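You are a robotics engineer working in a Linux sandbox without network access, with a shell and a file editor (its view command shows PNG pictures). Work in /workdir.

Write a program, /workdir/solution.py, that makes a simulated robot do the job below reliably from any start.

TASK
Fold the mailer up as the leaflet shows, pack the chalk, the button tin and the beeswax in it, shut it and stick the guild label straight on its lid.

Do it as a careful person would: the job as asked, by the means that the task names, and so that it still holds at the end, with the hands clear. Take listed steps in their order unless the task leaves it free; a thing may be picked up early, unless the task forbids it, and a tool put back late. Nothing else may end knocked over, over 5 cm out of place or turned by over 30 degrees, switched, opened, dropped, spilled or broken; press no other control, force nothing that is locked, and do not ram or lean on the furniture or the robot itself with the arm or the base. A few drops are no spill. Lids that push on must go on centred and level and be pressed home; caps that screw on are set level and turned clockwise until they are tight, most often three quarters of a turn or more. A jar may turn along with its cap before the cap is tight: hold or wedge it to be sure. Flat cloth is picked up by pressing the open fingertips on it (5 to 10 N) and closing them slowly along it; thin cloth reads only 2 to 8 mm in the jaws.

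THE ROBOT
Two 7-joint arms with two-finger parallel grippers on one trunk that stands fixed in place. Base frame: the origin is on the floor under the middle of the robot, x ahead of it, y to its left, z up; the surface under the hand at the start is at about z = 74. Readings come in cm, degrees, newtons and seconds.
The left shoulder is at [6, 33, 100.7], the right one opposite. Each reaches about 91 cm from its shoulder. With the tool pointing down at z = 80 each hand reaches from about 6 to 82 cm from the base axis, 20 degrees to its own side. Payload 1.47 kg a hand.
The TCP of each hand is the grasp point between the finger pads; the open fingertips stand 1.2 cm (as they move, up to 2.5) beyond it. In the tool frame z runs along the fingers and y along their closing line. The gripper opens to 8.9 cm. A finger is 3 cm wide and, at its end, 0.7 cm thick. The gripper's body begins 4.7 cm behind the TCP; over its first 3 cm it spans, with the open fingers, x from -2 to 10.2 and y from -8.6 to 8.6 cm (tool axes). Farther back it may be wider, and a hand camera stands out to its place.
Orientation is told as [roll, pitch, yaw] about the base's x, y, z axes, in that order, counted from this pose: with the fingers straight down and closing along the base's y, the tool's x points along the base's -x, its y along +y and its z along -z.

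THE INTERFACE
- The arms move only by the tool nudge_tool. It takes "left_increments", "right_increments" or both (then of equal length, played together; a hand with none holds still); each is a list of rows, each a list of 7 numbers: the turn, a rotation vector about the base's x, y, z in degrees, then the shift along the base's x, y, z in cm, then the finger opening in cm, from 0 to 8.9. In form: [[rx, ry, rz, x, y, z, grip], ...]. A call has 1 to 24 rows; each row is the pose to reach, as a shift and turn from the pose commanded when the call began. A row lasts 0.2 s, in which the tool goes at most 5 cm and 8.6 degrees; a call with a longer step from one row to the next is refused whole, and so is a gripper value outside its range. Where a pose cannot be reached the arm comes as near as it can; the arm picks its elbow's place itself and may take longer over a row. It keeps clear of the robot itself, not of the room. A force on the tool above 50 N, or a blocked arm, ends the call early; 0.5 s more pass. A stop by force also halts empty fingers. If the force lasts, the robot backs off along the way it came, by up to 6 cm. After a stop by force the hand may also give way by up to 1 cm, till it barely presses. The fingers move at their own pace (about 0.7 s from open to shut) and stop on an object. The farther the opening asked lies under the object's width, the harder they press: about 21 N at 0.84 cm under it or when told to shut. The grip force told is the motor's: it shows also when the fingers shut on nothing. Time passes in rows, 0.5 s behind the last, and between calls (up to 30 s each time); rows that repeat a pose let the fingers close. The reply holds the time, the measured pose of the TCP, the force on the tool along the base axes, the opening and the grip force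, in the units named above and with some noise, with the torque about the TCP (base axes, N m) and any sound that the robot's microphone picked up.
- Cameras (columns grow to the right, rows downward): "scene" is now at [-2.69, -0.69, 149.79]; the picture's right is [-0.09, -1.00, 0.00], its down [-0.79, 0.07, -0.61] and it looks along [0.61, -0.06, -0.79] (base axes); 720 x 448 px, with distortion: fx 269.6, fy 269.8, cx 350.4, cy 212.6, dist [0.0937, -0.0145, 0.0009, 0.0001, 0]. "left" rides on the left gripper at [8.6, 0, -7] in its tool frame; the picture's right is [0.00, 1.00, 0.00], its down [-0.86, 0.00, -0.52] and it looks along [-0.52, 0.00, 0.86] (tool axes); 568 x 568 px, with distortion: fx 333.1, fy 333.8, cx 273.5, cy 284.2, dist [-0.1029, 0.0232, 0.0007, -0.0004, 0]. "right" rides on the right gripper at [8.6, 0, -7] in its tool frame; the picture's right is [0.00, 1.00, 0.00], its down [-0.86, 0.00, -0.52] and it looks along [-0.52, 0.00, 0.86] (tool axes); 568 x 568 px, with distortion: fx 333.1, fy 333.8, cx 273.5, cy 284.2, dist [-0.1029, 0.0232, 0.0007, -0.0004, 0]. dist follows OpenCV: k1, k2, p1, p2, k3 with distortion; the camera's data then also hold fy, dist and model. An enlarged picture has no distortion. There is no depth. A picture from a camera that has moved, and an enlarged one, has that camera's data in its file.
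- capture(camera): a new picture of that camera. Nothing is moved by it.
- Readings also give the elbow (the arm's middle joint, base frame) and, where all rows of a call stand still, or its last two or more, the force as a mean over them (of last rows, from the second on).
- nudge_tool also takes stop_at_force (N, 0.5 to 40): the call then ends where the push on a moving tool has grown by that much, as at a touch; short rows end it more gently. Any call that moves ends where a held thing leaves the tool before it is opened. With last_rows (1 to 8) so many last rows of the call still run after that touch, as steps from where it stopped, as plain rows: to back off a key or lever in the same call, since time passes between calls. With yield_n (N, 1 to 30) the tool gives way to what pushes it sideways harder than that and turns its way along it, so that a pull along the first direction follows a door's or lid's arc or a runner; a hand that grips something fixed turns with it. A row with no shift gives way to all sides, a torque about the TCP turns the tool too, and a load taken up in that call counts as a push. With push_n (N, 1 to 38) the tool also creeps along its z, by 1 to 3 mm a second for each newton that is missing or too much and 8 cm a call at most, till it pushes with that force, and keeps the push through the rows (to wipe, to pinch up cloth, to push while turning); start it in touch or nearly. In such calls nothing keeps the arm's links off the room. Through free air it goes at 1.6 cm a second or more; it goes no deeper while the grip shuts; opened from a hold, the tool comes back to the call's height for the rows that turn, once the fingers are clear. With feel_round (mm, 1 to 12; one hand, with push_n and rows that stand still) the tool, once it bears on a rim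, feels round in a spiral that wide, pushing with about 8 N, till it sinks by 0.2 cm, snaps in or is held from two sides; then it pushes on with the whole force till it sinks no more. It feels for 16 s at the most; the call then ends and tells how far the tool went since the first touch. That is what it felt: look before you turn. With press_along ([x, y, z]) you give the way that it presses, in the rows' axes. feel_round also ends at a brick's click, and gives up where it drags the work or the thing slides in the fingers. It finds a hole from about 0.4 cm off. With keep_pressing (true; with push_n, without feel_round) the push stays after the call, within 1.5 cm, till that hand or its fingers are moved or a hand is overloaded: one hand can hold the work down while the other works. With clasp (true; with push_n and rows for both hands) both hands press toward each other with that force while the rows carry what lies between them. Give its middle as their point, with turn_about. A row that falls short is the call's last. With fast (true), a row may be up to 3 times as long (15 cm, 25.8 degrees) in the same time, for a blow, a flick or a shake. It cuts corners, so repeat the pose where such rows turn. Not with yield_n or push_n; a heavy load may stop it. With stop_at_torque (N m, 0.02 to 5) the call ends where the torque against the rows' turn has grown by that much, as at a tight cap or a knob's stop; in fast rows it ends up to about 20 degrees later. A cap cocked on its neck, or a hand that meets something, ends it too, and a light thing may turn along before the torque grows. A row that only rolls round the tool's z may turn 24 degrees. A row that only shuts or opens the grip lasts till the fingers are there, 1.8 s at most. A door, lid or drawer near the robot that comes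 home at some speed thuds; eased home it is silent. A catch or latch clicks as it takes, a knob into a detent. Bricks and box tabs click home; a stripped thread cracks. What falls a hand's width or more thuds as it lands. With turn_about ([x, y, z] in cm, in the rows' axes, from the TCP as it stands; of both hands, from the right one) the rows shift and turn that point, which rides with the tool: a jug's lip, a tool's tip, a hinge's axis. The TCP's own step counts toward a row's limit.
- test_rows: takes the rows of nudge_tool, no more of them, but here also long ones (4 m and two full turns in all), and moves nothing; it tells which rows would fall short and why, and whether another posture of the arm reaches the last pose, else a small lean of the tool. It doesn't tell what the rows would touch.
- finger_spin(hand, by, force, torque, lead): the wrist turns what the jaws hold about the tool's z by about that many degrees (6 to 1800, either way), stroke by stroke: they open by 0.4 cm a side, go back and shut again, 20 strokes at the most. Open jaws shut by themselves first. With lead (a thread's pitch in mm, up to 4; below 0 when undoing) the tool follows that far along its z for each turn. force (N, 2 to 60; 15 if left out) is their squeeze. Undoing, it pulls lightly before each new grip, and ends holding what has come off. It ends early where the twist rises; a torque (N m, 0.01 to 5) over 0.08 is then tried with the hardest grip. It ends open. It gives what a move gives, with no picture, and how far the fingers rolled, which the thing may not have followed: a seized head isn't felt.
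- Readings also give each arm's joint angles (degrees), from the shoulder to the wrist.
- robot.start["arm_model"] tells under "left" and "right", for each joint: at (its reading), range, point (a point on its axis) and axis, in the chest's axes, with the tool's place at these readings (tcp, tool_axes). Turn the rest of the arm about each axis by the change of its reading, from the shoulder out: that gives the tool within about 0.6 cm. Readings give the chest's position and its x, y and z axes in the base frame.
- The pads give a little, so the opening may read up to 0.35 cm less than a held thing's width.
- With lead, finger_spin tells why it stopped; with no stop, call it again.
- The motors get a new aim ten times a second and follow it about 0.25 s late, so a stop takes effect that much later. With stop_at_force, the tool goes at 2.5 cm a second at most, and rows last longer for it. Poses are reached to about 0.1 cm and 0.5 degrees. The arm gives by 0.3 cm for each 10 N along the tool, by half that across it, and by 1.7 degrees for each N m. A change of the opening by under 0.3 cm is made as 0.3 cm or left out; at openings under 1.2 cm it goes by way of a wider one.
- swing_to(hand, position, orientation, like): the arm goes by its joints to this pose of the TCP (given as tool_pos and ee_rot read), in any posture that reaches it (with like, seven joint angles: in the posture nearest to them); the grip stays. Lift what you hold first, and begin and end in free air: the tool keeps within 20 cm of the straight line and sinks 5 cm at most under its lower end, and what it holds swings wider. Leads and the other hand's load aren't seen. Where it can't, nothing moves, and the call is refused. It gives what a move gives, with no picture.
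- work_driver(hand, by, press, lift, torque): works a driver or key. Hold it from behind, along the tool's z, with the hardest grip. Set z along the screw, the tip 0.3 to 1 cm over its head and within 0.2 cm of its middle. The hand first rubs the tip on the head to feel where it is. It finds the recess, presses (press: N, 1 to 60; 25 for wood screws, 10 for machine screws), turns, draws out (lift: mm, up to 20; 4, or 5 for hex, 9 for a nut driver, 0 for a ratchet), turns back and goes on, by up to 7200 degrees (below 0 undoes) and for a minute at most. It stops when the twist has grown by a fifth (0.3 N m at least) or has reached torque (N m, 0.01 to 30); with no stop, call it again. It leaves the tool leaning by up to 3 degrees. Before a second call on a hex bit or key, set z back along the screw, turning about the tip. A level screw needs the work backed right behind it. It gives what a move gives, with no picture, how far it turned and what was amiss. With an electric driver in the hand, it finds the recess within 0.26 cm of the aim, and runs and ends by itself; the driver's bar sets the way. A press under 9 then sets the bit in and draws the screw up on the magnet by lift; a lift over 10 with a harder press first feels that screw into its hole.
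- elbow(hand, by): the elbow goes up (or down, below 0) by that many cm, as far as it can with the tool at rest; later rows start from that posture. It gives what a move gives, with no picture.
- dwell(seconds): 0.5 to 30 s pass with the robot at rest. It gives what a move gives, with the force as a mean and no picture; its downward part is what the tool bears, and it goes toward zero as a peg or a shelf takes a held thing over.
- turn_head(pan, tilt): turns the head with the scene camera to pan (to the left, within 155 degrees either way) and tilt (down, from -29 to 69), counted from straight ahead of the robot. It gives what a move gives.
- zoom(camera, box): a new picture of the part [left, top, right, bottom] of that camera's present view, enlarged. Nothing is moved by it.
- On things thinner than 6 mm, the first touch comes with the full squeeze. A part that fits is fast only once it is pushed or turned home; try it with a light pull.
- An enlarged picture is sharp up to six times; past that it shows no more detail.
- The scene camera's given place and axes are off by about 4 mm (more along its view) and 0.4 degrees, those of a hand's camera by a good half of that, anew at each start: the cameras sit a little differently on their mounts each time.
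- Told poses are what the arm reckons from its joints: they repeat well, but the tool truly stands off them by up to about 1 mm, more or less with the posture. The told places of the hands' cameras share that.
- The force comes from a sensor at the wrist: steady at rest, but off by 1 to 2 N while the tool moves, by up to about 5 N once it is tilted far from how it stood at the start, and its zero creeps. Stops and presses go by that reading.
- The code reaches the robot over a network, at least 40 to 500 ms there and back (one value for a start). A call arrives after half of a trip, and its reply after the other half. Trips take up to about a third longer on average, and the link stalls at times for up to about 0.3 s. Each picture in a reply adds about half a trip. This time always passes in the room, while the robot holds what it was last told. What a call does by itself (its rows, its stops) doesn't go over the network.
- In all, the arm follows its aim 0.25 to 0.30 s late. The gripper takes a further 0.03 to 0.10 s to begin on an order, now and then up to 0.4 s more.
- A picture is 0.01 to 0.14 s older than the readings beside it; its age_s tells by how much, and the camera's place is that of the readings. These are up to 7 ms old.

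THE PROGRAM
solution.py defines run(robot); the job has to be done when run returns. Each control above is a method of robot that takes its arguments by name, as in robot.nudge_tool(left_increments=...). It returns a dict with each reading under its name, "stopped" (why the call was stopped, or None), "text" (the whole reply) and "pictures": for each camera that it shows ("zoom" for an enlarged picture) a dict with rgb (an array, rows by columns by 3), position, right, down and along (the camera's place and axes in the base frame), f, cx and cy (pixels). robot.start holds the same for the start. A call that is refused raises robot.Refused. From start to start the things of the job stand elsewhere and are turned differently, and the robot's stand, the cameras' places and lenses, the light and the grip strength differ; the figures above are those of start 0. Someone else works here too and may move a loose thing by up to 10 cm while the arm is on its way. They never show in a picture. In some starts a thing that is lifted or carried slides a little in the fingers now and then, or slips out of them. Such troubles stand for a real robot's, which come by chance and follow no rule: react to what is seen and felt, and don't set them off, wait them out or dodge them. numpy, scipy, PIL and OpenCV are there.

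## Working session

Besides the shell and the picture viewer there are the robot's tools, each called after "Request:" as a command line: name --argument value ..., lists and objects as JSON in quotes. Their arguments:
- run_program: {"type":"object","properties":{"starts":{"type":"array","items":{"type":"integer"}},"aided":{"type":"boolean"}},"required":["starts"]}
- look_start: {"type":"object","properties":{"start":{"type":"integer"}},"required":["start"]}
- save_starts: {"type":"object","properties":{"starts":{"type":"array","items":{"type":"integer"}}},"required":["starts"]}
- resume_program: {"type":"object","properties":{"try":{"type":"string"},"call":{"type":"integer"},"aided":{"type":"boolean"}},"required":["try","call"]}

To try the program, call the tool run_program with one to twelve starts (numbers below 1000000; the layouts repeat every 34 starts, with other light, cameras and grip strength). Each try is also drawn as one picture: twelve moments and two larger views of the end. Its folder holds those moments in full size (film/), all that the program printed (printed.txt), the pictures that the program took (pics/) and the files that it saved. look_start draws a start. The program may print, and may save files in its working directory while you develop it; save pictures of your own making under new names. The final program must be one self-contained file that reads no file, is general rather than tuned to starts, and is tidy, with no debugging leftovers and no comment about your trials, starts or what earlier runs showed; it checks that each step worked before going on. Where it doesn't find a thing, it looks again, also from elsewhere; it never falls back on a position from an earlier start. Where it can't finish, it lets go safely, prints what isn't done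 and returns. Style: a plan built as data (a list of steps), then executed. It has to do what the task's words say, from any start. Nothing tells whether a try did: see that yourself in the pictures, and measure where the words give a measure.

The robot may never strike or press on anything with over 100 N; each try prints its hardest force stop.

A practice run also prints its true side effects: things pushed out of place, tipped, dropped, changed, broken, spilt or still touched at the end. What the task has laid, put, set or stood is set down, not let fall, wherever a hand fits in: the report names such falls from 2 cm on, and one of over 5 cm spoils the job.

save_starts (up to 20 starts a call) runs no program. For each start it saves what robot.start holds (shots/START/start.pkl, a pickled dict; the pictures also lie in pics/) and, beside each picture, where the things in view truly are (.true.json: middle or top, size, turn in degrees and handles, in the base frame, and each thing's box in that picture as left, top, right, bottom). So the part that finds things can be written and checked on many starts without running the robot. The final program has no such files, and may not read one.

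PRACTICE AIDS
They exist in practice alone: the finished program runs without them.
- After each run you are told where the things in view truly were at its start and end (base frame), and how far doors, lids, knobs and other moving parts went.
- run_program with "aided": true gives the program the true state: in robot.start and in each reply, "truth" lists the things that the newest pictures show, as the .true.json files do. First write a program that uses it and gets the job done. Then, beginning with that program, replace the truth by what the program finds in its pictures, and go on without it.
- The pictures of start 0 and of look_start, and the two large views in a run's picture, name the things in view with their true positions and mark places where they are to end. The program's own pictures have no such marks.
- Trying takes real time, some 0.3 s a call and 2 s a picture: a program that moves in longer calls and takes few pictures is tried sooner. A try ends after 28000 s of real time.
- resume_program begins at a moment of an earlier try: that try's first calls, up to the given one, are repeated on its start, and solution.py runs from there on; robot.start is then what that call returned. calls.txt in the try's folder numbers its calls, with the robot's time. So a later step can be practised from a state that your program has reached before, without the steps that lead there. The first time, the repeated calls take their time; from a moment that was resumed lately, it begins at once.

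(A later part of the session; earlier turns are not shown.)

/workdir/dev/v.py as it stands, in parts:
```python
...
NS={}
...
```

```bash
cd /workdir; cat src/e_fold.py
```

```text
# ---------------------------------------------------------------- folding
# A crease springs back by almost half of its bend, so each one is bent well past square.

def ready(job, left=None, right=None):
    """Bring the hands to stances in free air, with their elbows up."""
    for hand, stance in ((job.left, left), (job.right, right)):
        if stance:
            hand.travel(hand.pose_of(stance))


def pinch(hand, stance, least=0.15):
    """Shut the jaws on card, at a stance."""
    hand.go(stance)
    if not least < hand.width < 1.6:
        raise Failed(f'the {hand.name} hand has not got hold of the mailer')


def fold_front_wall(job):
    """A closed finger cams the overhanging front wall up, while the other hand holds the base down."""
    left, right = job.left, job.right

    def finger(v, z, lean):
        c, s = cs(lean)
        return 4, v - 0.65 * c, z - 0.65 * s, 0, -lean, 90, 0

    def wall(angle, radius):
        c, s = cs(angle)
        return vec(-5.15 - radius * c - 0.14 * s, 0.14 + radius * s - 0.14 * c)

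    def past_edge(angle, depth, lean, bite):
        c, s = cs(lean)
        return finger(*wall(angle, 6.1 - bite) + (depth * s - 0.62 * c, -depth * c - 0.62 * s), lean)

    def on_face(angle, radius, lean):
        return finger(*wall(angle, radius), lean)

    ready(job, left=(12, -13, 13, 0, -7, 90, 0), right=(9, 2, 13, 0, 35, 0, 4))
    job.rig.go({left: [(12, -13, 10), (8, -13, 8)], right: [(7, 2, 8), (-3, 1.4, 1)]})
    right.press(26)
    left.go((4, -14.5, 4, 0, -28), past_edge(0, 3.2, 28, -1.2))
    left.go(*[past_edge(angle, depth, 28, bite) for angle, depth, bite in (
        (0, 3.2, 0), (0, 3.1, 0.3), (4, 2.9, 0.3), (10, 2.7, 0.3), (20, 2.4, 0.3), (30, 2.1, 0.2))], step=0.6)
    left.go(*[past_edge(angle, 1.8, lean, 0) for angle, lean in ((40, 27), (50, 26), (60, 25))],
            *[on_face(angle, 4.5, 25) for angle in range(70, 111, 10)],
            on_face(120, 4.5, 30), on_face(130, 4.5, 35), on_face(156, 4.5, 35), step=1)
    job.rig.dwell(3)
    left.go(on_face(120, 4.7, 30), on_face(100, 4.7, 25), on_face(80, 4.7, 25),
            (4, -9, 5), (4, -10, 14, 0, 0), (22, -8, 14))
    right.shift((0, 0, 2.5))
    right.go((4, 2, 12, 10, 10, 30), (18, -2, 14, 20, 0, 60))
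    job.creases.update({'front': 80, 'left front ear': -17, 'right front ear': -17})
    job.look()


def start_back_crease(job):
    """Hold the back wall down and lift the base by the front wall, so that the lid rises a little."""
    left, right = job.left, job.right

    def on_front(opening=0.0, radius=3.2, raised=0.0):
        c, s = cs(80)
        v, z = -10.3 - radius * c, radius * s
        c, s = cs(raised)
        return 4 + (radius - 3.2) * 0.6, 5.15 + v * c + z * s, 0.14 - v * s + z * c, 36, raised - 10, 90, opening

    ready(job, left=(14, 8.2, 13, 35, 0, 90, 0), right=(10, -4, 13, 30, -10, 90, 4.5))
    right.go(on_front(4.5, 9.5), on_front(4.5), step=3)
    pinch(right, on_front())
    left.go((5, 8.2, 1.6, 40))
    left.press(10)
    right.go(*[on_front(raised=angle) for angle in range(5, 51, 5)])
    job.rig.dwell(1.5)
    right.go(*[on_front(raised=angle) for angle in range(45, 24, -5)])
    left.shift((0, 0, 1.5))
    left.go((19, 8.2, 12))
    right.go(*[on_front(raised=angle) for angle in range(20, -1, -5)])
    right.go(on_front(4.5))
    right.go(on_front(4.5, 10), (16, -3, 13))
    job.creases['back'] = 17
    job.look('back')
    if job.creases['back'] < 9:
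        raise Failed('the lid has not risen from the table')


def fold_back_wall(job):
    """Sweep the lid up with open jaws, then bend the back wall over with a closed finger."""
    left, right = job.left, job.right

    def astride(v, z, a=2.0):
        return a, v - OPEN / 2, z, 0, 0, 90, OPEN

    def lid_end(angle):
        return vec(5.15, -2.8) + 21.55 * vec(*cs(angle))

    def behind(angle, radius, lean):
        (c, s), (lean_c, lean_s) = cs(angle), cs(lean)
        return (2, 5.15 + radius * c + 0.14 * s + 0.65 * lean_c, 0.14 + radius * s - 0.14 * c - 0.65 * lean_s,
                0, lean, 90, 0)

    ready(job, left=(12, 20, 16, 0, 0, 90, OPEN), right=(14.8, -1.5, 13, 45, 0, 90, 4))
    right.go((14.8, -1.5, 1.8))
    right.press(22)
    left.go(astride(26.6, 13, 5), astride(26.6, 8, 4), astride(26.6, 3.6, 4))
    left.go(*[astride(*lid_end(angle), a=4 if angle < 40 else 2) for angle in range(18, 110, 10)], step=3)
    left.go(*[astride(*lid_end(angle)) for angle in (95, 80, 65, 52)], astride(21.8, 15, 5), astride(21.8, 19.5, 5),
            (5, 22.3, 18.5, 0, -3, 90, 0), (5, 22.3, 18.5), (5, 22.5, 12.5, 0, 0))
    left.go(*[(2, *lid_end(angle) + (1.27, 0)) for angle in (48, 55, 65, 75, 85)], behind(95, 18.7, 0),
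            behind(105, 18.7, 5), behind(115, 18.5, 10), behind(120, 16, 15), behind(122, 4.8, 20), step=3)
    left.go(*[behind(angle, 4.6, 20) for angle in (132, 142, 160)], step=1)
    job.rig.dwell(3)
    left.go(behind(140, 4.7, 20), behind(125, 4.8, 20), behind(121, 16, 15), behind(115, 18.5, 10),
            behind(100, 18.7, 0), behind(80, 18.7, 0), (2, 11, 25), (18, 11, 25))
    right.shift((0, 0, 2.5))
    right.go((22, 0, 14, 30))
    job.creases.update({'back': 78, 'left back ear': -6, 'right back ear': -6})
    job.look('back')
    if job.creases['back'] < 62:
        raise Failed('the back wall does not stand')


def on_lid(angle, opening=0.0, radius=18.6, raised=0.0):
    """The jaws astride the end of the lid, with the back wall folded by an angle."""
    c, s = cs(angle)
    return 4.5 + (radius - 18.6) * 0.6, 5.15 + radius * c, 0.14 + radius * s + raised, 40, 90 - angle, 90, opening


def on_side_wall(opening=0.0, tilt=0.0, raised=0.0):
    """The jaws astride a locked side wall, with the mailer tilted about that wall's foot."""
    c, s = cs(tilt)
    return 9.46 - 0.47 * c + 3.3 * s, -0.5, 0.47 * s + 3.3 * c + raised, tilt, -20, 0, opening


def touching(point, normal, lean_a, lean_v, spin):
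    """The stance in which a closed finger touches, at a point, a face with a given normal."""
    corners = np.array([(x, y, -start) for half, _, outer, start in FINGER_PARTS
                        for x in (-half, 0, half) for y in (-outer, outer)])
    corners = corners @ (rx(-lean_v) @ ry(lean_a) @ down(90 - spin)).T
    normal = unit(normal)
    depth = corners @ normal
    contact = np.average(corners, 0, np.exp((depth.min() - depth) / 0.15))
    contact -= normal * (contact @ normal - depth.min())
    return (*(vec(*point) - contact), lean_a, lean_v, spin, 0)


def bend_ear(job, hand, stance_at):
    """Push an ear in and far over; stance_at gives the finger's stance for each of its angles."""
    hand.go(*map(stance_at, range(0, 151, 15)))
    job.rig.dwell(3)
    hand.go(*map(stance_at, (135, 115, 95, 75)))


def fold_right_ears(job):
    """The left hand holds the lid from here until the right wall is rolled in."""
    left, right = job.left, job.right
    angle = job.creases['back']
    ready(job, left=on_lid(angle, 7, 28), right=(22, 0, 14, 30, 0, 90, 0))
    left.go(on_lid(angle, 7, 24), on_lid(angle, 7), step=3)
    pinch(left, on_lid(angle))
    left.go(on_lid(77, raised=-0.1))
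    job.creases['back'] = 77
    job.look('back')
    for end, z in ((-1, 2.1), (1, 1.85)):
        def stance_at(ear):
            c, s = cs(ear)
            v = 5.15 + z * cs(80)[0] - 3.3 * s + 0.14 * c + 0.65 * np.clip((90 - ear) / 15, -1, 1)
            lean = (42, 0) if end < 0 else (np.interp(ear, (45, 110), (48, 46)), np.interp(ear, (30, 100), (0, -17)))
            return 10.1 + 3.3 * c + 0.14 * s, end * v, z, *lean, 90, 0

        right.go((17, 2 * end, 7, *stance_at(0)[3:]), (18, 9 * end, 6), (stance_at(0)[0], 9 * end, z))
        bend_ear(job, right, stance_at)
        right.go((15, 2.5 * end, 3), (17, 2 * end, 7))
    right.go((24, 0, 10, 45, 0))
    job.creases.update({'right front ear': 85, 'right back ear': 85})
    job.look('back')


def raise_outer_wall(hand):
    """From under the side flap, lift it until it stands."""
    def under(angle):
        lean, late = np.interp(angle, (15, 60), (45, 0)), np.interp(angle, (55, 88), (0, 1))
        (c, s), (lean_c, lean_s), half = cs(angle), cs(lean), np.interp(lean, (0, 8), (1.27, 1.6))
        return (9.3 + 13 * c - 2.4 * lean_s + half * lean_c, -1.6 * (1 - lean / 45) * (1 - late) + 2.3 * late,
                max(0.14 + 13 * s - 2.4 * lean_c - half * lean_s, 1.4) + 0.65 * late, lean, -24 * late, 2 * lean, 0)

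    hand.go(*map(under, (20, 25, 30, 37, 45, 52, 60, 70, 80, 88)), step=2)


def jaws(inner, outer, z, lean=24):
    """The jaws astride a side wall, with the pads at two values of a."""
    return (inner + outer) / 2, 2.3, z + 1.6 * cs(lean)[1], 0, -lean, 0, outer - inner


def roll_inner_wall(hand):
    """Roll the inner wall over the ears and draw it up against the outer wall."""
    def rolling(angle, opening):
        c, s = cs(angle)
        inner = 9.95 - 4.95 * s + 0.14 * c
        return jaws(inner, inner + opening, 6.3 + 4.95 * c + 0.14 * s)

    hand.go(rolling(10, 0), rolling(30, 0), rolling(30, 2.8), rolling(30, 5.6), rolling(30, 5.6), step=1.5)
    hand.go(rolling(45, 5.6), rolling(60, 5.6), rolling(75, 5.6), jaws(4.6, 10.2, 6.6), jaws(4.5, 10.1, 5.6), step=1)
    hand.go(jaws(4.6, 9.8, 4.6), jaws(4.9, 9.6, 3.4), jaws(5.3, 9.5, 2.2), jaws(5.8, 9.5, 1.2), jaws(6.3, 9.5, 0.8),
            step=0.6)
    hand.go(jaws(7.2, 9.5, 0.8), jaws(7.9, 9.5, 0.9), *[jaws(8.62, 9.37, 0.9)] * 3, step=0.5)


def seat_tab(hand):
    """Press the wall's top down with the palm until the tab is in its slot."""
    unloaded = hand.force[2]
    for z in (1.0, 0.6, 0.3, 0, -0.3):
        hand.go(jaws(8.62, 9.37, z, 33), step=0.25)
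        if hand.force[2] - unloaded > 18:
            break
    hand.go(jaws(8.62, 9.37, 1.7, 33), *[jaws(7.2, 10.7, 1.7, 33)] * 2)


def note_locked(job, side):
    job.creases.update({'front': 90, 'back': 90, 'lid': 0})
    job.creases.update({f'{side} {part}': 90 for part in ('front ear', 'back ear', 'outer', 'top', 'inner')})
    job.look('lid')


def lock_right_wall(job):
    left, right = job.left, job.right
    job.rig.go({left: [on_lid(80), on_lid(76, raised=6.5)], right: [(26, 0, 5, 45, 0, 90, 0), (25, 0, 1.4)]})
    right.go((21.5, 0, 1.4))
    left.go(on_lid(80), on_lid(86), on_lid(91, raised=-0.15), step=2)
    raise_outer_wall(right)
    roll_inner_wall(right)
    left.go(on_lid(91))
    left.go(on_lid(91, 5))
    left.go(on_lid(91, 5, 25), (12, -2, 24, 15, 0, 45, 0), (5, -9, 12, 0, 0, 0, 0), (4.5, -9, 4.5))
    left.go((4.5, -7.6), (4.5, -6.7), step=0.4)
    seat_tab(right)
    job.rig.go({left: [(4.5, -9, 5), (12, -9, 14), (20, -6, 14)], right: [(9, -2, 9), (16, -4, 14)]})
    note_locked(job, 'right')


def fold_left_ears(job):
    """The right hand holds the right wall from here until the left one is locked."""
    left, right = job.left, job.right
    ready(job, left=(22, 0, 14, 30, 0, 90, 0), right=(11, -2, 13, 0, -20, 0, 3.5))
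    right.go((9, -2, 12), on_side_wall(3.5))
    pinch(right, on_side_wall(), 0.6)
    right.go(on_side_wall(raised=-0.4))
    job.look('lid')
    for end in (-1, 1):
        def stance_at(ear, clear=0.0):
            c, s = cs(ear)
            point = (9 + 3.3 * c + (0.14 + clear) * s, end * (5.15 - 3.3 * s + (0.14 + clear) * c), 4.3)
            return touching(point, (s, end * c, 0), 70, -5, 100)

        outside = stance_at(0, 2)
        left.go((17, 2 * end, 7, *outside[3:]), (17, outside[1], outside[2] + 0.5), outside)
        bend_ear(job, left, stance_at)
        left.go((15, 2.5 * end, 4))
    left.go((19, 1, 7, 45, 0, 90))
    job.creases.update({'left front ear': 85, 'left back ear': 85})
    job.look('lid')


def lock_left_wall(job):
    left, right = job.left, job.right
    job.rig.go({left: [(26, 0, 7, 45, 0, 90, 0), (25, 0, 4)], right: [on_side_wall(tilt=4), on_side_wall(tilt=9)]})
    left.go((25, 0, 1.4), (21.5, 0, 1.4))
    right.go(on_side_wall(tilt=4), on_side_wall(), on_side_wall(raised=-0.3), turn=3)
    raise_outer_wall(left)
    roll_inner_wall(left)
    seat_tab(left)
    right.go(on_side_wall(), on_side_wall(3.5), on_side_wall(3.5))
    job.rig.go({hand: [(9, -2, 9), (16, -4, 14), (24, -4, 18)] for hand in (left, right)})
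    note_locked(job, 'left')


# ---------------------------------------------------------------- packing

# How each item goes in: its widths that may be gripped, the tool's lean, the grip's offset along
# v, its place (u, v), and the tilt that keeps the gripper's knuckles off the side walls.
PACKING = {'button tin': (WIDTHS['button tin'], 20, 0, (-4.7, 1.6), 15),
           'beeswax': (WIDTHS['beeswax'], 20, 0, (4.9, 1.6), -15),
           'chalk': (WIDTHS['chalk'][:2], 8, -1.4, (0, -0.4), 0)}


def pack(job, name):
    hand, box = job.left, job.box
    widths, lean, offset, (u, v), tilt = PACKING[name]

    def choose():
        return choose_grasp(job, name, widths, [lean], offset)

    def over(u, v, turn=0):
        return Place(box(u, v), box.yaw + turn)

    taken = pick_up(job, name, choose)
    if taken is None:
        put_aside(job, name, covered([box.world(prism(FOLDING_FLOOR, 0, 0))]))
        taken = pick_up(job, name, choose)
    if taken is None:
        raise Failed(f'there is no hold on the {name} that fits into the mailer')
    grasp, place = taken
    height = CARD + grasp.width / 2 * abs(cs(tilt)[1])
    carry(hand, grasp, (place, 2.6, 0), (over(-25, -1, 15), 2.6, 0), (over(-22, -1, 15), 9, 0),
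          (over(-12, -1), height + 10, tilt), (over(u, -0.5), height + 9, tilt), (over(u, v), height + 6, tilt))
    set_down(hand, grasp, over(u, v), height, tilt, gap=0.7)
    wide = hand.aim.opening
    hand.move(grasp.pose(over(u, v), wide, height + 6, tilt), grasp.pose(over(u, -1), wide, height + 10, tilt),
              grasp.pose(over(-25, -1, 15), wide, 13))
    del job.loose[name]


# ---------------------------------------------------------------- shutting

def on_rim(opening=0.0, raised=0.0, out=0.0):
    """The jaws astride the top of a side wall, near its front end."""
    return 8.99, -1.6 - 0.57 * out, 4.6 + 0.82 * out + raised, 0, -35, 0, opening


def hold_rim(hand):
    hand.travel(hand.pose_of(on_rim(3, 9)))
    hand.go(on_rim(3, 6), on_rim(3))
    pinch(hand, on_rim(), 0.6)
    hand.go(on_rim(raised=-0.3))


def free_rim(hand):
    hand.go(on_rim(), on_rim(3), on_rim(3))
    hand.go(on_rim(3, out=7), (18, -5, 15, 10, -20))


def fold_tuck_flap(job):
    """Take the flap between almost shut jaws and turn it like a key."""
    hand = job.left

    def fork(angle, opening, out=0.0):
        (c, s), (lean_c, lean_s) = cs(angle), cs(55)
        radius = 2.4 + out * lean_c
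        return 4.5 + out * lean_s, 5.15 - radius * s, 16.2 + radius * c, 55, -angle, 270, opening

    hold_rim(job.right)
    job.look('lid')
    ready(job, left=(22, 3, 26, 0, 0, 270, 5))
    hand.go(fork(0, 5, 8))
    hand.straighten()
    hand.go(fork(0, 5))
    hand.go(fork(0, 0.35), fork(0, 0.35))
    hand.go(*[fork(angle, 0.35) for angle in range(5, 111, 5)])
    job.rig.dwell(2)
    hand.go(*[fork(angle, 0.35) for angle in np.linspace(110, 58, 8)[1:]], fork(58, 3), fork(58, 3), fork(58, 3, 7))
    hand.go((24, 0, 24, 30, 0, 270, 0))
    job.creases['tuck'] = 58
    job.look('lid', 'tuck')
    if job.creases['tuck'] < 35:
        raise Failed('the tuck flap has not stayed bent')


def fold_wing(job, side):
    """Push a wing in, then shut the jaws on it and the lid to bend it right over."""
    hand, holder = (job.left, job.right) if side == 'left' else (job.right, job.left)
    z, lean = 11.4, 65

    def pushing(angle, radius, clear=0.0):
        c, s = cs(angle)
        point = (8.2 + radius * c + (0.14 + clear) * s, 5.15 - radius * s + (0.14 + clear) * c, z)
        return (*touching(point, (s, c, 0), lean, 0, 90)[:2], z, lean, 0, 90, 0)

    def astride(a, front, rear):
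        return a + 1.6 * cs(lean)[0], (front + rear) / 2, z, lean, 0, 90, rear - front

    if holder.aim.opening > 0:
        hold_rim(holder)
    if hand.aim.opening == 0 and hand.width > 0.6:
        free_rim(hand)
    hand.travel(hand.pose_of((19, 3, 16, lean, 0, 90, 0)))
    job.look('lid', 'tuck')
    hand.go((17, 5, z + 3), (17, 8, z + 2), pushing(0, 4.5, 1.5))
    hand.go(*[pushing(angle, radius) for angle, radius in ((0, 4.5), (15, 4.5), (30, 4.4), (45, 4.2), (60, 4))],
            step=1.2)
    hand.go(astride(10.3, 2.3, 5.8), astride(10.3, 2.3, 5.8), astride(8.3, 2, 5.8), astride(6.5, 2.3, 5.6),
            astride(5, 2.4, 5.4), step=1)
    hand.go(astride(5, 3.1, 5.3), astride(5, 3.8, 5.3), astride(5, 3.8, 5.3))
    job.rig.dwell(2)
    hand.go(astride(5, 2.4, 5.7), astride(5, 2.4, 5.7), astride(8, 2, 5.8), astride(14, 2, 5.8), step=1.5)
    hand.go((20, 3, 16))
    job.creases[f'{side} wing'] = 89
    job.look('lid', 'tuck')


def shut_lid(job):
    """One open jaw leads the tuck flap in behind the front wall while the other brings the lid down."""
    hand = job.right

    def across_corner(lid, tuck, on_lid_at, on_tuck_at):
        c, s = cs(lid)
        along, normal = vec(-c, s), vec(s, c)
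        corner = vec(5.15, 6.24) + 9.96 * along
        c, s = cs(tuck)
        first = corner - on_lid_at * along + 0.14 * normal
        second = corner + on_tuck_at * (along * c - normal * s) + 0.14 * (normal * c + along * s)
        return 3, *(first + second) / 2, 0, -heading(first - second), 90, norm(first - second)

    def leading(lid):
        return across_corner(lid, *[np.interp(lid, (27, 60, 90), values)
                                    for values in ((120, 116, 112), (3.3, 3.2, 1.7), (3, 3.8, 4.3))])

    def on_top(lid, from_end=3.0, raised=0.0):
        c, s = cs(lid)
        radius = 9.96 - from_end
        return 3, 2.65 - radius * c + 0.14 * s, 6.24 + radius * s + 0.14 * c + raised, 0, 0, 90, 5

    if job.left.aim.opening == 0:
        free_rim(job.left)
    ready(job, left=(22, -8, 16, 0, 0, 45, 3), right=(16, 3, 25, 20, 0, 90, 4.6))
    job.look('lid', 'tuck')
    hand.go((3, 3.6, 23, 0, 0), (3, 3.9, 19.5, 0, 0, 90, 4))
    hand.go((3, 3.5, 16.3, 0, 0, 90, 4.4), *map(leading, (90, 82, 75, 67, 60, 52, 45, 38, 32, 26)), step=1)
    hand.go(on_top(25, 3.3), on_top(15), on_top(8), step=0.7)
    hand.go(on_top(3), on_top(0), on_top(0, raised=-0.3), step=0.3)
    job.rig.dwell(2)
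    hand.go(on_top(0, raised=2), step=1)
    hand.go(on_top(0, raised=9), (22, 0, 18))
    job.creases.update({'lid': 90, 'tuck': 90})
    job.look('lid')
    if job.creases['lid'] < 84:
        raise Failed('the lid does not stay shut')
```

```bash
cd /workdir; cat src/f_label.py src/g_plan.py; cat dev/wrap.py dev/mk dev/dry
```

```text
# ---------------------------------------------------------------- the label

LABEL_GRIP = -0.78      # v of the fingertips on the label: just short of the feeder's lip
FEEDER_TOUCH = 0.0      # v of the open fingertips when the lower one meets the feeder's front


def at_label(place, side, v, z, opening=0.0, roll=0.0):
    """The jaws, one above the other and pitched by 30 degrees, at the front edge of a label."""
    along, across = vec(0, cs(30)[0], -cs(30)[1]), vec(side, 0, 0)
    rotation = place.axes @ np.column_stack([across, np.cross(along, across), along]) @ rz(roll)
    return tips_at(place(0, v, z), rotation, opening)


def label_goal(job):
    return Place(job.box(1, 0.15), job.box.yaw)


def label_posture(hand, place, side, heights):
    """The cost and the joints of the best posture from which a label is reached at all heights."""
    for cost, joints in hand.linkage.postures(at_label(place, side, -5, heights[0])):
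        lower = [hand.linkage.solve(at_label(place, side, v, z), joints) for v in (-5, 0) for z in heights]
        if all(other is not None and hand.linkage.margins(other).min() > 2 for other in lower):
            return cost + sum(np.maximum(0, 12 - hand.linkage.margins(other)).sum() for other in lower), joints
    return np.inf, None


def face_label(job):
    """Bring the right hand in front of the label. Gives the label's place and the camera's side."""
    hand = job.right
    for _ in range(4):
        job.hands_aside()
        place = job.find('label')
        place = job.find('label', job.rig.close_up(place(0, 0, 7.6), 12))
        options = {side: label_posture(hand, place, side, (15, 7.3)) for side in (1, -1)}
        side = min(options, key=lambda s: options[s][0] + label_posture(hand, label_goal(job), s, (16, 7.2))[0])
        if options[side][1] is None:
            raise Failed('the label is out of reach')
        hand.grip(2.5)
        hand.fly(at_label(place, side, -5, 15), options[side][1])
        seen = find_thing(hand.picture(), 'label', distances(covered([place.world(prism(ring(1, 6), 0, 0))])) < 4)
        if seen and norm(seen.origin - place.origin) < 1.2 and abs(seen.yaw - place.yaw) < 6:
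            return Place((seen.origin + place.origin) / 2, place.yaw), side
    raise Failed('the label does not stay in one place')


def take_label(job):
    """Feel for the feeder's front, pinch the label's free edge, and rock it until it comes off."""
    hand = job.right
    place, side = face_label(job)
    hand.move(at_label(place, side, -5, 7.4, 2.5), at_label(place, side, FEEDER_TOUCH - 0.9, 7.4, 2.5), step=2)
    unloaded = hand.force
    for v in np.arange(-0.7, 1.2, 0.15):
        hand.move(at_label(place, side, FEEDER_TOUCH + v, 7.4, 2.5))
        if place.axes[:, 1] @ (unloaded - hand.force) > 3:
            break
    else:
        raise Failed('the feeder was not felt')
    place = Place(place(0, place.local(hand.tips())[1] - FEEDER_TOUCH), place.yaw)

    def gripping(v=0.0, z=0.0, opening=0.0, roll=0.0):
        return at_label(place, side, LABEL_GRIP + v, 7.46 + z, opening, roll)

    hand.move(gripping(-0.3, 0, 2.5))
    unloaded = hand.force
    for depth in (0, 0.1, -0.1, 0.2):
        hand.move(gripping(depth, opening=1), *[gripping(depth)] * 4)
        for roll in (8, -8, 14, -14, 17) if hand.width < 0.2 else ():
            hand.move(gripping(depth, roll=roll), turn=2)
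            hand.move(gripping(depth), turn=2)
            hand.move(gripping(depth - 0.3, 0.3), step=0.3)
            if norm(hand.force - unloaded) < 4:
                hand.laden = True
                hand.move(gripping(-3, 3), step=1)
                hand.move(gripping(-5, 9))
                job.label_side = side
                return
            hand.move(gripping(depth), step=0.3)
        hand.move(*[gripping(depth, opening=2.5)] * 3)
    raise Failed('the label does not come off its feeder')


def see_label(job, place, front, rear, z):
    """Where a label, or its part between two values of v, lies near a place above the lid."""
    picture = job.rig.close_up(place(0, 0, z), 10)
    size = int(picture.scale(place.origin) * 0.6) | 1
    paper = cv2.morphologyEx(picture.mask('label').astype(np.uint8), cv2.MORPH_CLOSE, np.ones((size, size))) > 0
    sheet = np.array([(u, v, z) for u in (-4.25, 4.25) for v in (front, rear)])

    def solids(values):
        return [Place(values[:2], values[2]).world(sheet)]

    score = paper * 1.0 - ((picture.mask('card') | picture.mask('wood')) & ~paper)
    best = picture.fit(score, solids, (*place.origin[:2], place.yaw), (0.4, 0.4, 3))
    if paper[picture.silhouette(solids(best)) > 0].mean() < 0.4:
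        raise Failed('the label is not where it should be')
    return Place(best[:2], best[2])


def stick_label(job):
    """Lay the label on the lid, and tack its far edge down with the left hand before letting go."""
    left, right, side = job.left, job.right, job.label_side
    goal = label_goal(job)
    right.fly(at_label(goal, side, -5, 16), label_posture(right, goal, side, (16, 7.2))[1])
    right.move(at_label(goal, side, LABEL_GRIP, 9.5))
    seen = see_label(job, goal, -3, 3, 9.2)
    skew = goal.yaw - seen.yaw
    aim = Place(goal.origin + rz(skew) @ (goal.origin - seen.origin), goal.yaw + skew)
    right.move(at_label(aim, side, LABEL_GRIP, 9.5))
    ready(job, left=(16, 4, 20, 30, 5, 90, 0))
    right.move(at_label(aim, side, LABEL_GRIP, 7.2), step=0.4)
    right.laden = False
    left.go((2, 2.3, 10, 25, 15), (-1, 2.3, 7.6))
    left.go((-1, 2.3, 6.15), step=0.3)
    right.move(*[at_label(aim, side, LABEL_GRIP, 7.5, 0.8)] * 3)
    right.shift(-4 * right.aim.rotation[:, 2], step=0.4)
    right.shift(job.box.axes @ (0, -2, 4))
    right.shift(job.box.axes @ (18, 0, 6))
    left.go((-1, 2.3, 9), (2, 0, 9, 0, 0))


def rub_label_down(job):
    hand = job.left
    for u, v in itertools.product((1, -1.8, 3.8), (2.15, 0.15, -1.85)):
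        hand.go((-u, v, 7.5, 0, 0, 90, 0), (-u, v, 6.5))
        hand.move(*[hand.aim] * 5, push_n=10)
        hand.go((-u, v, 7.5))
    job.hands_aside()
    job.look('lid')
    seen = see_label(job, label_goal(job), -3, 3, 6.4)
    u, v, _ = job.box.local(seen.origin)
    if abs(wrap(seen.yaw - job.box.yaw)) > 5 or abs(u) > 4 or abs(v) > 2:
        raise Failed('the label is not straight on the lid')


# ---------------------------------------------------------------- the plan

Step = namedtuple('Step', 'what action arguments tries')

PLAN = [
    Step('check the cameras', calibrate, (), 2),
    Step('bring the flat mailer to the front of the table', bring_mailer, (), 3),
    Step('fold the front wall up', fold_front_wall, (), 1),
    Step('start the back crease', start_back_crease, (), 1),
    Step('fold the back wall up', fold_back_wall, (), 1),
    Step('fold the right ears in', fold_right_ears, (), 1),
    Step('roll the right wall in and lock it', lock_right_wall, (), 1),
    Step('fold the left ears in', fold_left_ears, (), 1),
    Step('roll the left wall in and lock it', lock_left_wall, (), 1),
    *[Step(f'pack the {name}', pack, (name,), 1) for name in ITEMS],
    Step('fold the tuck flap', fold_tuck_flap, (), 1),
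    Step('fold the left wing', fold_wing, ('left',), 1),
    Step('fold the right wing', fold_wing, ('right',), 1),
    Step('shut the lid', shut_lid, (), 1),
    Step('take the label', take_label, (), 1),
    Step('stick the label on the lid', stick_label, (), 1),
    Step('press the label down', rub_label_down, (), 1),
]


def let_go(job):
    """Open both hands, draw them back along their fingers and lift them clear."""
    for hand in (job.left, job.right):
        try:
            hand.resync()
            hand.laden = False
            if hand.tips()[2] < TABLE + 24:
                hand.grip(min(hand.width + 2, OPEN))
                hand.shift(-7 * hand.aim.rotation[:, 2], step=2)
                hand.shift((0, -6 * hand.side, 8))
        except (Failed, job.rig.robot.Refused) as trouble:
            print(f'The {hand.name} hand could not draw back: {trouble}')


def attempt(job, step):
    """Do a step, more than once if need be; True if it worked."""
    for _ in range(step.tries):
        try:
            step.action(job, *step.arguments)
            return True
        except (Failed, job.rig.robot.Refused) as trouble:
            print(f'Trouble on trying to {step.what}: {trouble}')
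            let_go(job)
    return False


def run(robot):
    job = Job(robot)
    for index, step in enumerate(PLAN):
        if not attempt(job, step):
            print('Not done:', '; '.join(rest.what for rest in PLAN[index:]))
            return
    print('The mailer is folded, packed, shut and labelled.')


# ======== dev wrapper
import pickle, os, re, sys, time, traceback
TR={}; FRESH={}; NCALL=[0]; LOG=open('log.txt','a',buffering=1); J=[None]; NP=[0]
def log(*a): print(*a,file=LOG)
def ang(): return ' '.join(f"{''.join(w[0] for w in k.split()[1:]) if len(k.split())>2 else k.split()[1]}={t['now']:.0f}" for k,t in sorted(FRESH.items()) if abs(t.get('now',0))>=1.5)
def variant(n):
    m=re.search(r'start(\d+)',os.getcwd()); return (int(m.group(1))//34)%n if m else 0
_call=Rig.call
def call(self,control,**k):
    f=sys._getframe(1); st=[]
    while f:
        if f.f_code.co_name not in ('call','play','move','go','<lambda>','swing','shift','attempt','run','<module>','grip','_look','look','<dictcomp>','<listcomp>') and f.f_code.co_filename==call.__code__.co_filename: st.append(f'{f.f_code.co_name}:{f.f_lineno}')
        f=f.f_back
    try: r=_call(self,control,**k)
    except self.robot.Refused as e: log('  REFUSED',control,*st[:2],str(e)[:150]); raise
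    NCALL[0]+=1
    if 'truth' in r: FRESH.clear(); FRESH.update({t['name']:t for t in r['truth']}); TR.update(FRESH)
    if control in('nudge_tool','swing_to','dwell'):
        hs=[h for h in (self.left,self.right) if h.name+'_increments' in k or k.get('hand')==h.name or control=='dwell']; B=self.box or Place((0,0),0); s=''
        for h in hs:
            p=B.local(h.tips()); F=h.force@B.axes; s+=f" {h.name[0]}({h.side*p[0]:.2f},{p[1]:.2f},{p[2]:.2f}) F({h.side*F[0]:.0f},{F[1]:.0f},{F[2]:.0f}) w{h.width:.2f}"
            m=h.linkage.margins(h.joints)
            if m.min()<8: s+=f' J{m.argmin()+1}!{m.min():.0f}'
        ex=[l[:140] for l in r['text'].split('\n') if l and not l.startswith(('clock','left_','right_','chest','head pan','left joints allow','right joints allow')) and 'stops so far' not in l]
        log(f"{NCALL[0]} t{r['clock']:.0f}",control[:2],st[0] if st else '',s,ang(),*(['>>']+ex if ex else []))
    return r
Rig.call=call
_init=Picture.__init__
def init(self,data,e=0):
    _init(self,data,e); NP[0]+=1; self.n=NP[0]; f=sys._getframe(2).f_code.co_name
    if SAVE: pickle.dump(dict(rgb=cv2.imencode('.png',self.rgb)[1],eye=self.eye,axes=self.axes,focus=self.focus,centre=self.centre,distortion=self.distortion,extra=dict(truth=dict(TR),creases=dict(J[0].creases),box=J[0].box and (J[0].box.origin,J[0].box.yaw))),open(f'p{NCALL[0]:03d}_{f}.pkl','wb'))
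Picture.__init__=init
def terr(n,p,per=360):
    t=TR.get({'label':'guild label'}.get(n,n))
    if p is None or not t: return f'{n}: {p and p.origin[:2].round(1)}'
    return f"{n}: err {(p.origin[:2]-t['centre'][:2]).round(2)} {wrap(p.yaw-t['yaw'],per):.1f}"
_ft=find_thing
def find_thing(pic,name,within=1):
    p=_ft(pic,name,within); log('  see',terr(name,p,{'chalk':180,'beeswax':60,'button tin':1e-6}.get(name,360))); return p
_fm=fit_mailer
def fit_mailer(pic,place,angles,free=()):
    r=_fm(pic,place,angles,free); log('  see',terr('mailer',r[0]),r[0].origin[:2].round(2),round(r[0].yaw,1),{k:round(v) for k,v in r[1].items()},'misfit',round(r[2],1),'|',ang()); return r
_fe=finger_error
def finger_error(*a):
    e=_fe(*a); log('  fingers',e.round(2)); return e
_sl=see_label
def see_label(*a):
    p=_sl(*a); log('  see held',terr('label',p),TR.get('guild label',{}).get('foot_top_z'),'box yaw',round(J[0].box.yaw,1),'label',round(p.yaw,1),J[0].box.local(p.origin).round(2)); return p
SAVE=True; RESUME=None; STOP=None
def run(robot):
    first=0
    if RESUME:
        job,first,NCALL[0]=load(RESUME); job.rig.robot=robot
    else: job=Job(robot)
    J[0]=job
    for index,step in list(enumerate(PLAN))[first:STOP]:
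        dump(job,index); log('==',index,step.what,'call',NCALL[0])
        if not attempt(job,step): print('FAILED at',index,step.what,'call',NCALL[0]); break
    else: dump(job,index+1); print('done; call',NCALL[0])
    after(job)
def after(job): pass
class P(pickle.Pickler):
    def persistent_id(s,o):
        if isinstance(o,type) and globals().get(o.__name__) is o and o.__name__!='Rotation': return o.__name__
        if o is J[0].rig.robot: return 'robot'
class U(pickle.Unpickler):
    def persistent_load(s,i): return globals().get(i)
def dump(job,index):
    job.rig.reply={k:v for k,v in job.rig.reply.items() if k!='pictures'}
    P(open(f'state{index}.pkl','wb')).dump((job,index,NCALL[0]))
def load(f): return U(open(f,'rb')).load()
#!/bin/bash
# mk            -> final solution.py ;  mk 'python lines' -> with the dev wrapper
cd /workdir; cat src/*.py > solution.py
if [ $# -gt 0 ]; then cat dev/wrap.py >> solution.py; for a in "$@"; do if [ -f "$a" ]; then cat "$a"; else echo "$a"; fi >> solution.py; done; fi
python3 -m py_compile solution.py && echo built
#!/usr/bin/env python3
"dry layouts first last : kinematic dry run with vision replaced by the truth"
import sys,pickle,os,time; sys.path.insert(0,'/workdir/dev')
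import v, geo, numpy as np
from layouts import layout
S=v.src(''); globals().update(S)
EDGE=[38,43,38,38,38,43,38,38,38,43,38,38,43,38,38,38,38,38,43,38,38,38,38,43,43,38,38,43,38,38,38,38,38,38]
VERB=os.environ.get('V')
class Fake:
    class Refused(Exception): pass
    def __init__(s,i):
        st=s.st=pickle.load(open(f'/workdir/shots/{i}/start.pkl','rb')); s.k={h:geo.Kin(st['arm_model'][h],vec(0,0,100.71)) for h in geo.H}; s.q={h:np.radians(st[h+'_joint angles']) for h in geo.H}
        s.p={h:[vec(*st[h+'_tool_pos']),geo.rpy(st[h+'_ee_rot']),8.87] for h in geo.H}; s.t=0; s.n=0; s.start=s.reply(); s.start['arm_model']=st['arm_model']; s.low={h:[] for h in geo.H}; s.notes=[]
    def reply(s):
        r=dict(clock=s.t,stopped=None,text=''); r['chest position']=[0,0,100.71]
        for h in geo.H: r.update({h+'_tool_pos':list(s.p[h][0]),h+'_ee_rot':list(geo.to_rpy(s.p[h][1])),h+'_width':s.p[h][2]+.8*(s.p[h][2]>2.9 or s.p[h][2]==0),h+'_ft_force':[0,0,0],h+'_grasp_force':20,h+'_joint angles':list(np.degrees(s.q[h]))})
        return r
    def where(s):
        f=sys._getframe(2); st=[]
        while f:
            if '/src/' in f.f_code.co_filename and 'b_arm' not in f.f_code.co_filename: st.append(f'{f.f_code.co_name}:{f.f_lineno}')
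            f=f.f_back
        return st[0] if st else ''
    def check(s,w,hs):
        bs={h:geo.world(*s.p[h]) for h in geo.H}; cl={h:geo.cloud(bs[h]) for h in geo.H}
        def low(k,x): w[k]=min(w.get(k,x),x)
        if norm(s.p['left'][0]-s.p['right'][0])<45: low('hh',min(geo.dist(bs['left'],*cl['right']),geo.dist(bs['right'],*cl['left'])))
        for h in hs:
            X,N=cl[h]; m=~np.isin(N,('pad','back'))&(X[:,0]>s.edge); 
            if m.any(): i=X[m,2].argmin(); low(h[0]+'table',(round(float(X[m][i,2]-74),1)+.6,str(N[m][i])))
            if s.tag!='take': d=np.abs(s.feeder.local(X)-(0,0,3.8))-(6,5.9,3.8); low(h[0]+'feeder',(round(float(np.linalg.norm(np.maximum(d,0),axis=1).min()),1),))
            if s.card and X[:,2].min()<100: P=np.vstack([np.einsum('ab,bc->ac',W[len(c)],c) for c in folded(s.job.creases)]); low(h[0]+'card',geo.dist(bs[h],s.job.box.world(P),None,()))
            if s.tag=='fold' and s.job.box: s.low[h].append(s.job.box.local(X[X[:,2]<82.5]))
    card=False
    def say(s,w):
        w={a:b for a,b in w.items() if a.upper()[1:]==a[1:] or b[0]<(2 if a=='hh' else 1)}
        if w: s.notes.append(f'   {s.where()} '+' '.join(f'{a}{b}' for a,b in w.items()))
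    def nudge_tool(s,**k):
        hs=[h for h in geo.H if h+'_increments' in k]; p0={h:list(s.p[h]) for h in hs}; w={}; n=len(k[hs[0]+'_increments']); assert n<=24
        for i in range(n):
            for h in hs:
                r=k[h+'_increments'][i]; p=p0[h][0]+r[3:6]; R=Rotation.from_rotvec(r[:3],degrees=True).as_matrix()@p0[h][1]
                assert norm(p-s.p[h][0])<=5.001 and norm(rotvec(R@s.p[h][1].T))<8.6
                s.p[h]=[p,R,r[6]]; q,e=s.k[h].track(p,R,s.q[h]); mg=np.degrees(np.minimum(q-s.k[h].lim[:,0],s.k[h].lim[:,1]-q)); j=np.degrees(np.abs(q-s.q[h]).max()); s.q[h]=q
                if e>6e-3: w[h[0]+'REACH']=(round(float(e*30),1),)
                if mg.min()<4: w[h[0]+'JOINT']=(int(mg.argmin()+1),round(mg.min()))
                if j>40: w[h[0]+'JUMP']=(round(j),)
            if i%3==0 or i==n-1: s.check(w,hs)
        s.t+=n*.2+.7; s.n+=1; s.say(w); return s.reply()
    def swing_to(s,hand,position,orientation,like):
        q0=s.q[hand]; w={}; s.card=s.job.box is not None and bool(s.job.creases)
        for t in np.linspace(0,1,8)[1:]: s.p[hand][:2]=s.k[hand].fk(q0+(np.radians(like)-q0)*t)[:2]; s.check(w,[hand])
        s.card=False; s.p[hand][:2]=[vec(*position),geo.rpy(orientation)]; s.q[hand]=np.radians(like); s.t+=3; s.n+=1; s.say({'SW'+a if 0 else a:b for a,b in w.items()}); return s.reply()
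    def dwell(s,seconds): s.t+=seconds+.5; s.n+=1; return s.reply()
rs=np.random.RandomState(0); W={n:np.vstack([np.eye(n),rs.dirichlet(np.ones(n)*.3,80)]) for n in range(6,30)}
def one(i,first,last):
    T=layout(i); f=Fake(i); job=f.job=Job(f); f.edge=job.edge=EDGE[i]; t=T['guild label']; lab=Place(t['centre'],t['yaw']); f.feeder=Place(lab(0,5.3),lab.yaw)
    job.rig.box=Place(T['mailer']['centre'],T['mailer']['yaw']); job.loose={n:Place(T[n]['centre'],T[n]['yaw']) for n in ITEMS}
    if 'leaflet' in T: t=T['leaflet']; lf=Place(t['centre'],t['yaw']); leaf=lf.world(prism([(-20,-11.5),(20,-11.5),(20,20),(-20,20)],0,0))
    else: leaf=prism([(f.edge+42,-25),(f.edge+42,15),(100,15),(100,-25)],0,0)
    job.room=distances(covered([f.feeder.world(prism(oblong(12,11.8),0,0)),leaf]))
    job.survey=job.hands_aside
    def look(*free,limit=0): pass
    job.look=look; job.find=lambda n,first=None: lab if n=='label' else job.loose[n]; job.rig.close_up=lambda *a: None; Hand.picture=lambda s:None
    S['find_thing']=lambda p,n,w=1: job.find(n); S['finger_error']=lambda *a:np.zeros(3); S['see_label']=lambda job,p,*a:p
    class PP: axes=0
    Hand.picture=lambda s:PP
    sl=S.setdefault('_sl',S['slide_mailer']); pa=S.setdefault('_pa',S['put_aside'])
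    def slide(job,d,places): f.notes.append(f'  slide {d} '+' > '.join(f'{p.origin[0]:.0f},{p.origin[1]:.0f},{wrap(p.yaw):.0f}' for p in (places[0],places[len(places)//2],places[-1]))); sl(job,d,places)
    def aside(job,n,need): a=job.loose[n].origin; pa(job,n,need); f.notes.append(f'  park {n} {a[:2].round()} > {job.loose[n].origin[:2].round()}')
    S['slide_mailer']=slide; S['put_aside']=aside
    if first>1: job.bench=job.rig.box=choose_bench(job); f.tag='take'; job.hands_aside()
    for k,step in list(enumerate(PLAN))[first:last]:
        f.tag='take' if step.what=='take the label' else 'fold' if 2<=k<=8 or 12<=k<=15 else ''
        if step.what=='take the label':
            rd=Hand.reading; cnt=[0]
            def reading(s,key):
                x=rd(s,key); fn=sys._getframe(2)
                if key=='ft_force' and fn.f_code.co_name=='take_label': cnt[0]+=1; return x-lab.axes[:,1]*5*(cnt[0]==6)
                return x*0 if key=='width' else x
            Hand.reading=reading
        try: step.action(job,*step.arguments)
        except Failed as e: f.notes.append(f'   FAILED {step.what}: {e}'); break
        finally:
            if step.what=='take the label': Hand.reading=rd
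    print(i,'bench',job.bench and job.bench.origin[:2],'t',round(f.t),'calls',f.n); last=None
    for n in f.notes:
        if n!=last: print(n)
        last=n
    return f
if __name__=='__main__':
    L=eval(sys.argv[1]); 
    for i in ([L] if isinstance(L,int) else L): f=one(i,int(sys.argv[2]),int(sys.argv[3]))
    if VERB:
        for h in geo.H:
            X=np.vstack(f.low[h])
            for z in (2.3,8.2): Y=X[X[:,2]<z]; print(h,z,[(v0,round(float(np.abs(Y[(Y[:,1]>=v0)&(Y[:,1]<v0+4),0]).max()))) for v0 in range(-24,32,4) if ((Y[:,1]>=v0)&(Y[:,1]<v0+4)).any()])
```

```bash
cd /workdir; cat dev/v.py; cat dev/layouts.py | head -30; (timeout 550 dev/dry "range(0,34,2)" 0 2 > /tmp/dryA.txt 2>&1 &) ; timeout 550 dev/dry "range(1,34,2)" 0 2 > /tmp/dryB.txt 2>&1; sleep 5; cat /tmp/dryA.txt /tmp/dryB.txt | cut -c1-170 | head -230
```

```text
import sys,pickle,glob,os,json; sys.path[:0]=['/workdir/dev','/workdir']
import numpy as np, cv2
from layouts import layout
NS={}
def src(*parts):
    for p in parts:
        for f in sorted(glob.glob(f'/workdir/src/{p}*.py')): exec(compile(open(f).read(),f,'exec'),NS)
    return NS
def pic(f):
    d=pickle.load(open(glob.glob(f)[0],"rb")); p=NS["Picture"](dict(rgb=d["rgb"],position=d["eye"],right=d["axes"][0],down=d["axes"][1],along=d["axes"][2],f=d["focus"][0],fy=d["focus"][1],cx=d["centre"][0],cy=d["centre"][1],dist=d["distortion"])); p.extra=d.get("extra"); return p
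def tile(ims,cols,w,out='/tmp/s.png',names=None):
    ims=[cv2.resize(np.ascontiguousarray(im if im.ndim==3 else np.dstack([im]*3)).astype(np.uint8),(w,int(w*im.shape[0]/im.shape[1])),interpolation=cv2.INTER_AREA) for im in ims]; rows=[]
    for i,n in enumerate(names or []): cv2.putText(ims[i],str(n),(4,16),0,.5,(255,255,0),2)
    for i in range(0,len(ims),cols):
        r=ims[i:i+cols]; h=max(x.shape[0] for x in r); r=np.hstack([np.pad(x,((0,h-x.shape[0]),(0,0),(0,0))) for x in r]); rows.append(np.pad(r,((0,0),(0,cols*w-r.shape[1]),(0,0))))
    cv2.imwrite(out,np.vstack(rows)[:,:,::-1])
import json,glob
def layout(i):
    out={}
    for f in sorted(glob.glob(f'/workdir/shots/{i}/pics/*.true.json')):
        d=json.load(open(f))
        for t in (d if isinstance(d,list) else d.get('things',d)): out.setdefault(t['name'],t)
    return out
0 bench [46.  2.] t 90 calls 52
  park beeswax [52. 32.] > [54. 34.]
  park button tin [47. 19.] > [44. 36.]
  slide -1 56,-10,-36 > 46,0,-66 > 46,2,-90
   go:329 rfeeder(0.0,)
2 bench [46.  5.] t 73 calls 41
  park beeswax [65. 22.] > [67. 31.]
  slide 1 53,2,-90 > 48,5,-90 > 46,5,-90
4 bench [46. 12.] t 94 calls 53
  park beeswax [59. 33.] > [63. 40.]
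  park chalk [49. 29.] > [45. 46.]
  slide 1 57,5,-171 > 48,12,-132 > 46,12,-90
6 bench [46.  7.] t 70 calls 39
  park button tin [50. 29.] > [54. 40.]
  slide -1 52,-0,-60 > 46,5,-78 > 46,7,-90
8 bench [46.  6.] t 72 calls 40
  park beeswax [52. 28.] > [55. 38.]
  slide 1 58,7,-128 > 48,6,-114 > 46,6,-90
10 bench [46.  3.] t 114 calls 62
  park button tin [47. 31.] > [49. 37.]
  park beeswax [47. 22.] > [58. 36.]
  slide 1 61,-6,8 > 56,-3,6 > 54,-1,0
  slide -1 54,-1,0 > 48,3,-48 > 46,3,-90
12 bench [49.  8.] t 116 calls 66
  park beeswax [56. 33.] > [58. 40.]
  park button tin [74. 23.] > [70. 34.]
   carry:197 lREACH(6.7,)
   carry:197 lREACH(26.1,) lJOINT(4, 0)
   set_down:202 lREACH(26.3,) lJOINT(4, 0)
   set_down:206 lREACH(26.3,) lJOINT(4, 0)
   set_down:207 lREACH(26.3,) lJOINT(4, 0)
   set_down:208 lREACH(26.1,) lJOINT(4, 0)
   put_aside:228 lREACH(24.8,) lJOINT(4, 0)
  park chalk [78. 15.] > [69. 43.]
   hands_aside:50 lREACH(24.7,) lJOINT(4, 0)
  slide 1 57,-1,-97 > 51,4,-96 > 49,8,-90
14 bench [46.  2.] t 49 calls 26
  slide 1 53,9,-96 > 48,6,-96 > 46,2,-90
16 bench [46.  3.] t 72 calls 39
  park button tin [57. 32.] > [56. 35.]
  slide 1 60,10,-156 > 48,3,-126 > 46,3,-90
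18 bench [49.  4.] t 120 calls 65
  park chalk [59. 31.] > [60. 36.]
  park beeswax [66. 22.] > [70. 30.]
  slide -1 71,-10,99 > 57,4,138 > 59,0,-180
  slide 1 59,0,-180 > 53,4,-132 > 49,4,-90
20 bench [46.  2.] t 26 calls 13
   FAILED bring the flat mailer to the front of the table: the chalk is out of reach
22 bench [46.  5.] t 74 calls 40
  park chalk [52. 28.] > [62. 34.]
  slide 1 54,5,-156 > 46,5,-120 > 46,5,-90
24 bench [49.  2.] t 101 calls 52
  park beeswax [57. 22.] > [55. 35.]
  slide -1 68,-5,132 > 57,2,150 > 59,0,-180
  slide 1 59,0,-180 > 53,2,-132 > 49,2,-90
26 bench [46.  2.] t 94 calls 53
  park beeswax [49. 34.] > [50. 36.]
  park button tin [43. 16.] > [60. 32.]
  slide 1 62,4,178 > 48,2,-132 > 46,2,-90
28 bench [46.  4.] t 138 calls 75
  park button tin [44. 36.] > [44. 38.]
  park beeswax [73. 23.] > [70. 33.]
  park chalk [56. 25.] > [56. 37.]
  slide 1 53,-6,29 > 54,0,12 > 54,0,0
  slide -1 54,0,0 > 48,4,-48 > 46,4,-90
30 bench [46.  4.] t 90 calls 52
  park chalk [73. 24.] > [70. 28.]
  park button tin [49. 30.] > [49. 38.]
  slide -1 53,-3,-55 > 46,4,-72 > 46,4,-90
32 bench [46.  6.] t 89 calls 52
  park chalk [53. 36.] > [54. 38.]
  park button tin [44. 23.] > [44. 40.]
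  slide 1 51,-5,-112 > 46,2,-102 > 46,6,-90
1 bench [49.  7.] t 26 calls 13
   FAILED bring the flat mailer to the front of the table: the beeswax is out of reach
3 bench [46.  2.] t 111 calls 63
  park button tin [70. 24.] > [70. 26.]
  park beeswax [74. 17.] > [62. 32.]
  park chalk [51. 29.] > [54. 34.]
  slide 1 54,-2,-83 > 50,2,-90 > 46,2,-90
5 bench [49.  5.] t 117 calls 64
  park beeswax [51. 29.] > [55. 38.]
  park chalk [64. 30.] > [66. 34.]
  slide -1 60,-5,125 > 59,1,156 > 59,1,-180
  slide 1 59,1,-180 > 53,5,-132 > 49,5,-90
7 bench [46.  2.] t 88 calls 52
  park beeswax [48. 26.] > [52. 35.]
  park button tin [69. 18.] > [70. 26.]
  slide 1 53,4,-105 > 48,2,-102 > 46,2,-90
9 bench [49.  2.] t 98 calls 51
  park button tin [70. 26.] > [69. 42.]
  slide 1 58,2,43 > 59,4,18 > 59,0,0
  slide -1 59,0,0 > 53,2,-48 > 49,2,-90
11 bench [46.  2.] t 89 calls 52
  park beeswax [69. 18.] > [70. 26.]
  park button tin [51. 22.] > [55. 34.]
  slide 1 47,-10,-100 > 46,-4,-102 > 46,2,-90
13 bench [46.  4.] t 91 calls 51
  park button tin [47. 29.] > [49. 38.]
  park beeswax [61. 27.] > [63. 32.]
  slide 1 61,5,-175 > 48,4,-132 > 46,4,-90
15 bench [46.  5.] t 101 calls 52
  park button tin [59. 22.] > [68. 35.]
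  slide 1 61,-3,64 > 52,5,30 > 54,1,0
  slide -1 54,1,0 > 48,5,-48 > 46,5,-90
17 bench [46.  6.] t 70 calls 39
  park button tin [67. 27.] > [59. 37.]
  slide 1 57,6,-83 > 52,6,-90 > 46,6,-90
19 bench [46.  2.] t 91 calls 52
  park chalk [58. 26.] > [62. 32.]
  park beeswax [50.  9.] > [70. 26.]
  slide 1 54,-12,-127 > 46,-4,-108 > 46,2,-90
21 bench [46.  8.] t 90 calls 52
  park beeswax [50. 34.] > [52. 41.]
  park button tin [51. 26.] > [60. 38.]
  slide 1 56,4,-121 > 48,8,-114 > 46,8,-90
23 bench [49.  7.] t 86 calls 50
  park button tin [58. 36.] > [60. 38.]
  park beeswax [74. 23.] > [68. 38.]
  slide 1 57,7,-105 > 53,7,-102 > 49,7,-90
25 bench [46.  8.] t 89 calls 52
  park beeswax [46. 36.] > [46. 42.]
  park button tin [44. 19.] > [56. 40.]
  slide -1 55,2,-78 > 50,8,-72 > 46,8,-90
27 bench [49.  2.] t 114 calls 65
  park beeswax [72. 18.] > [70. 28.]
  park chalk [53. 30.] > [55. 35.]
  park button tin [55. 16.] > [64. 36.]
  slide 1 61,-8,-110 > 53,0,-108 > 49,2,-90
29 bench [46.  2.] t 75 calls 42
  park beeswax [61. 28.] > [63. 30.]
  slide 1 48,6,-91 > 46,4,-96 > 46,2,-90
31 bench [46. 10.] t 26 calls 13
   FAILED bring the flat mailer to the front of the table: the beeswax is out of reach
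33 bench [46.  2.] t 140 calls 76
  park button tin [49. 29.] > [50. 36.]
  park beeswax [70. 13.] > [70. 31.]
  park chalk [58. 13.] > [60. 34.]
  slide 1 65,-16,57 > 52,-4,30 > 54,0,0
  slide -1 54,0,0 > 48,2,-48 > 46,2,-90
```

```bash
cd /workdir; python3 - <<'E'
s=open('dev/v.py').read()
s=s.replace('p=NS["Picture"](dict(rgb=d["rgb"],','p=NS["Picture"](dict(rgb=d["rgb"] if d["rgb"].ndim==3 else cv2.imdecode(d["rgb"],1),')
open('dev/v.py','w').write(s)
E
dev/mk 'STOP=2'
```

```text
built
```

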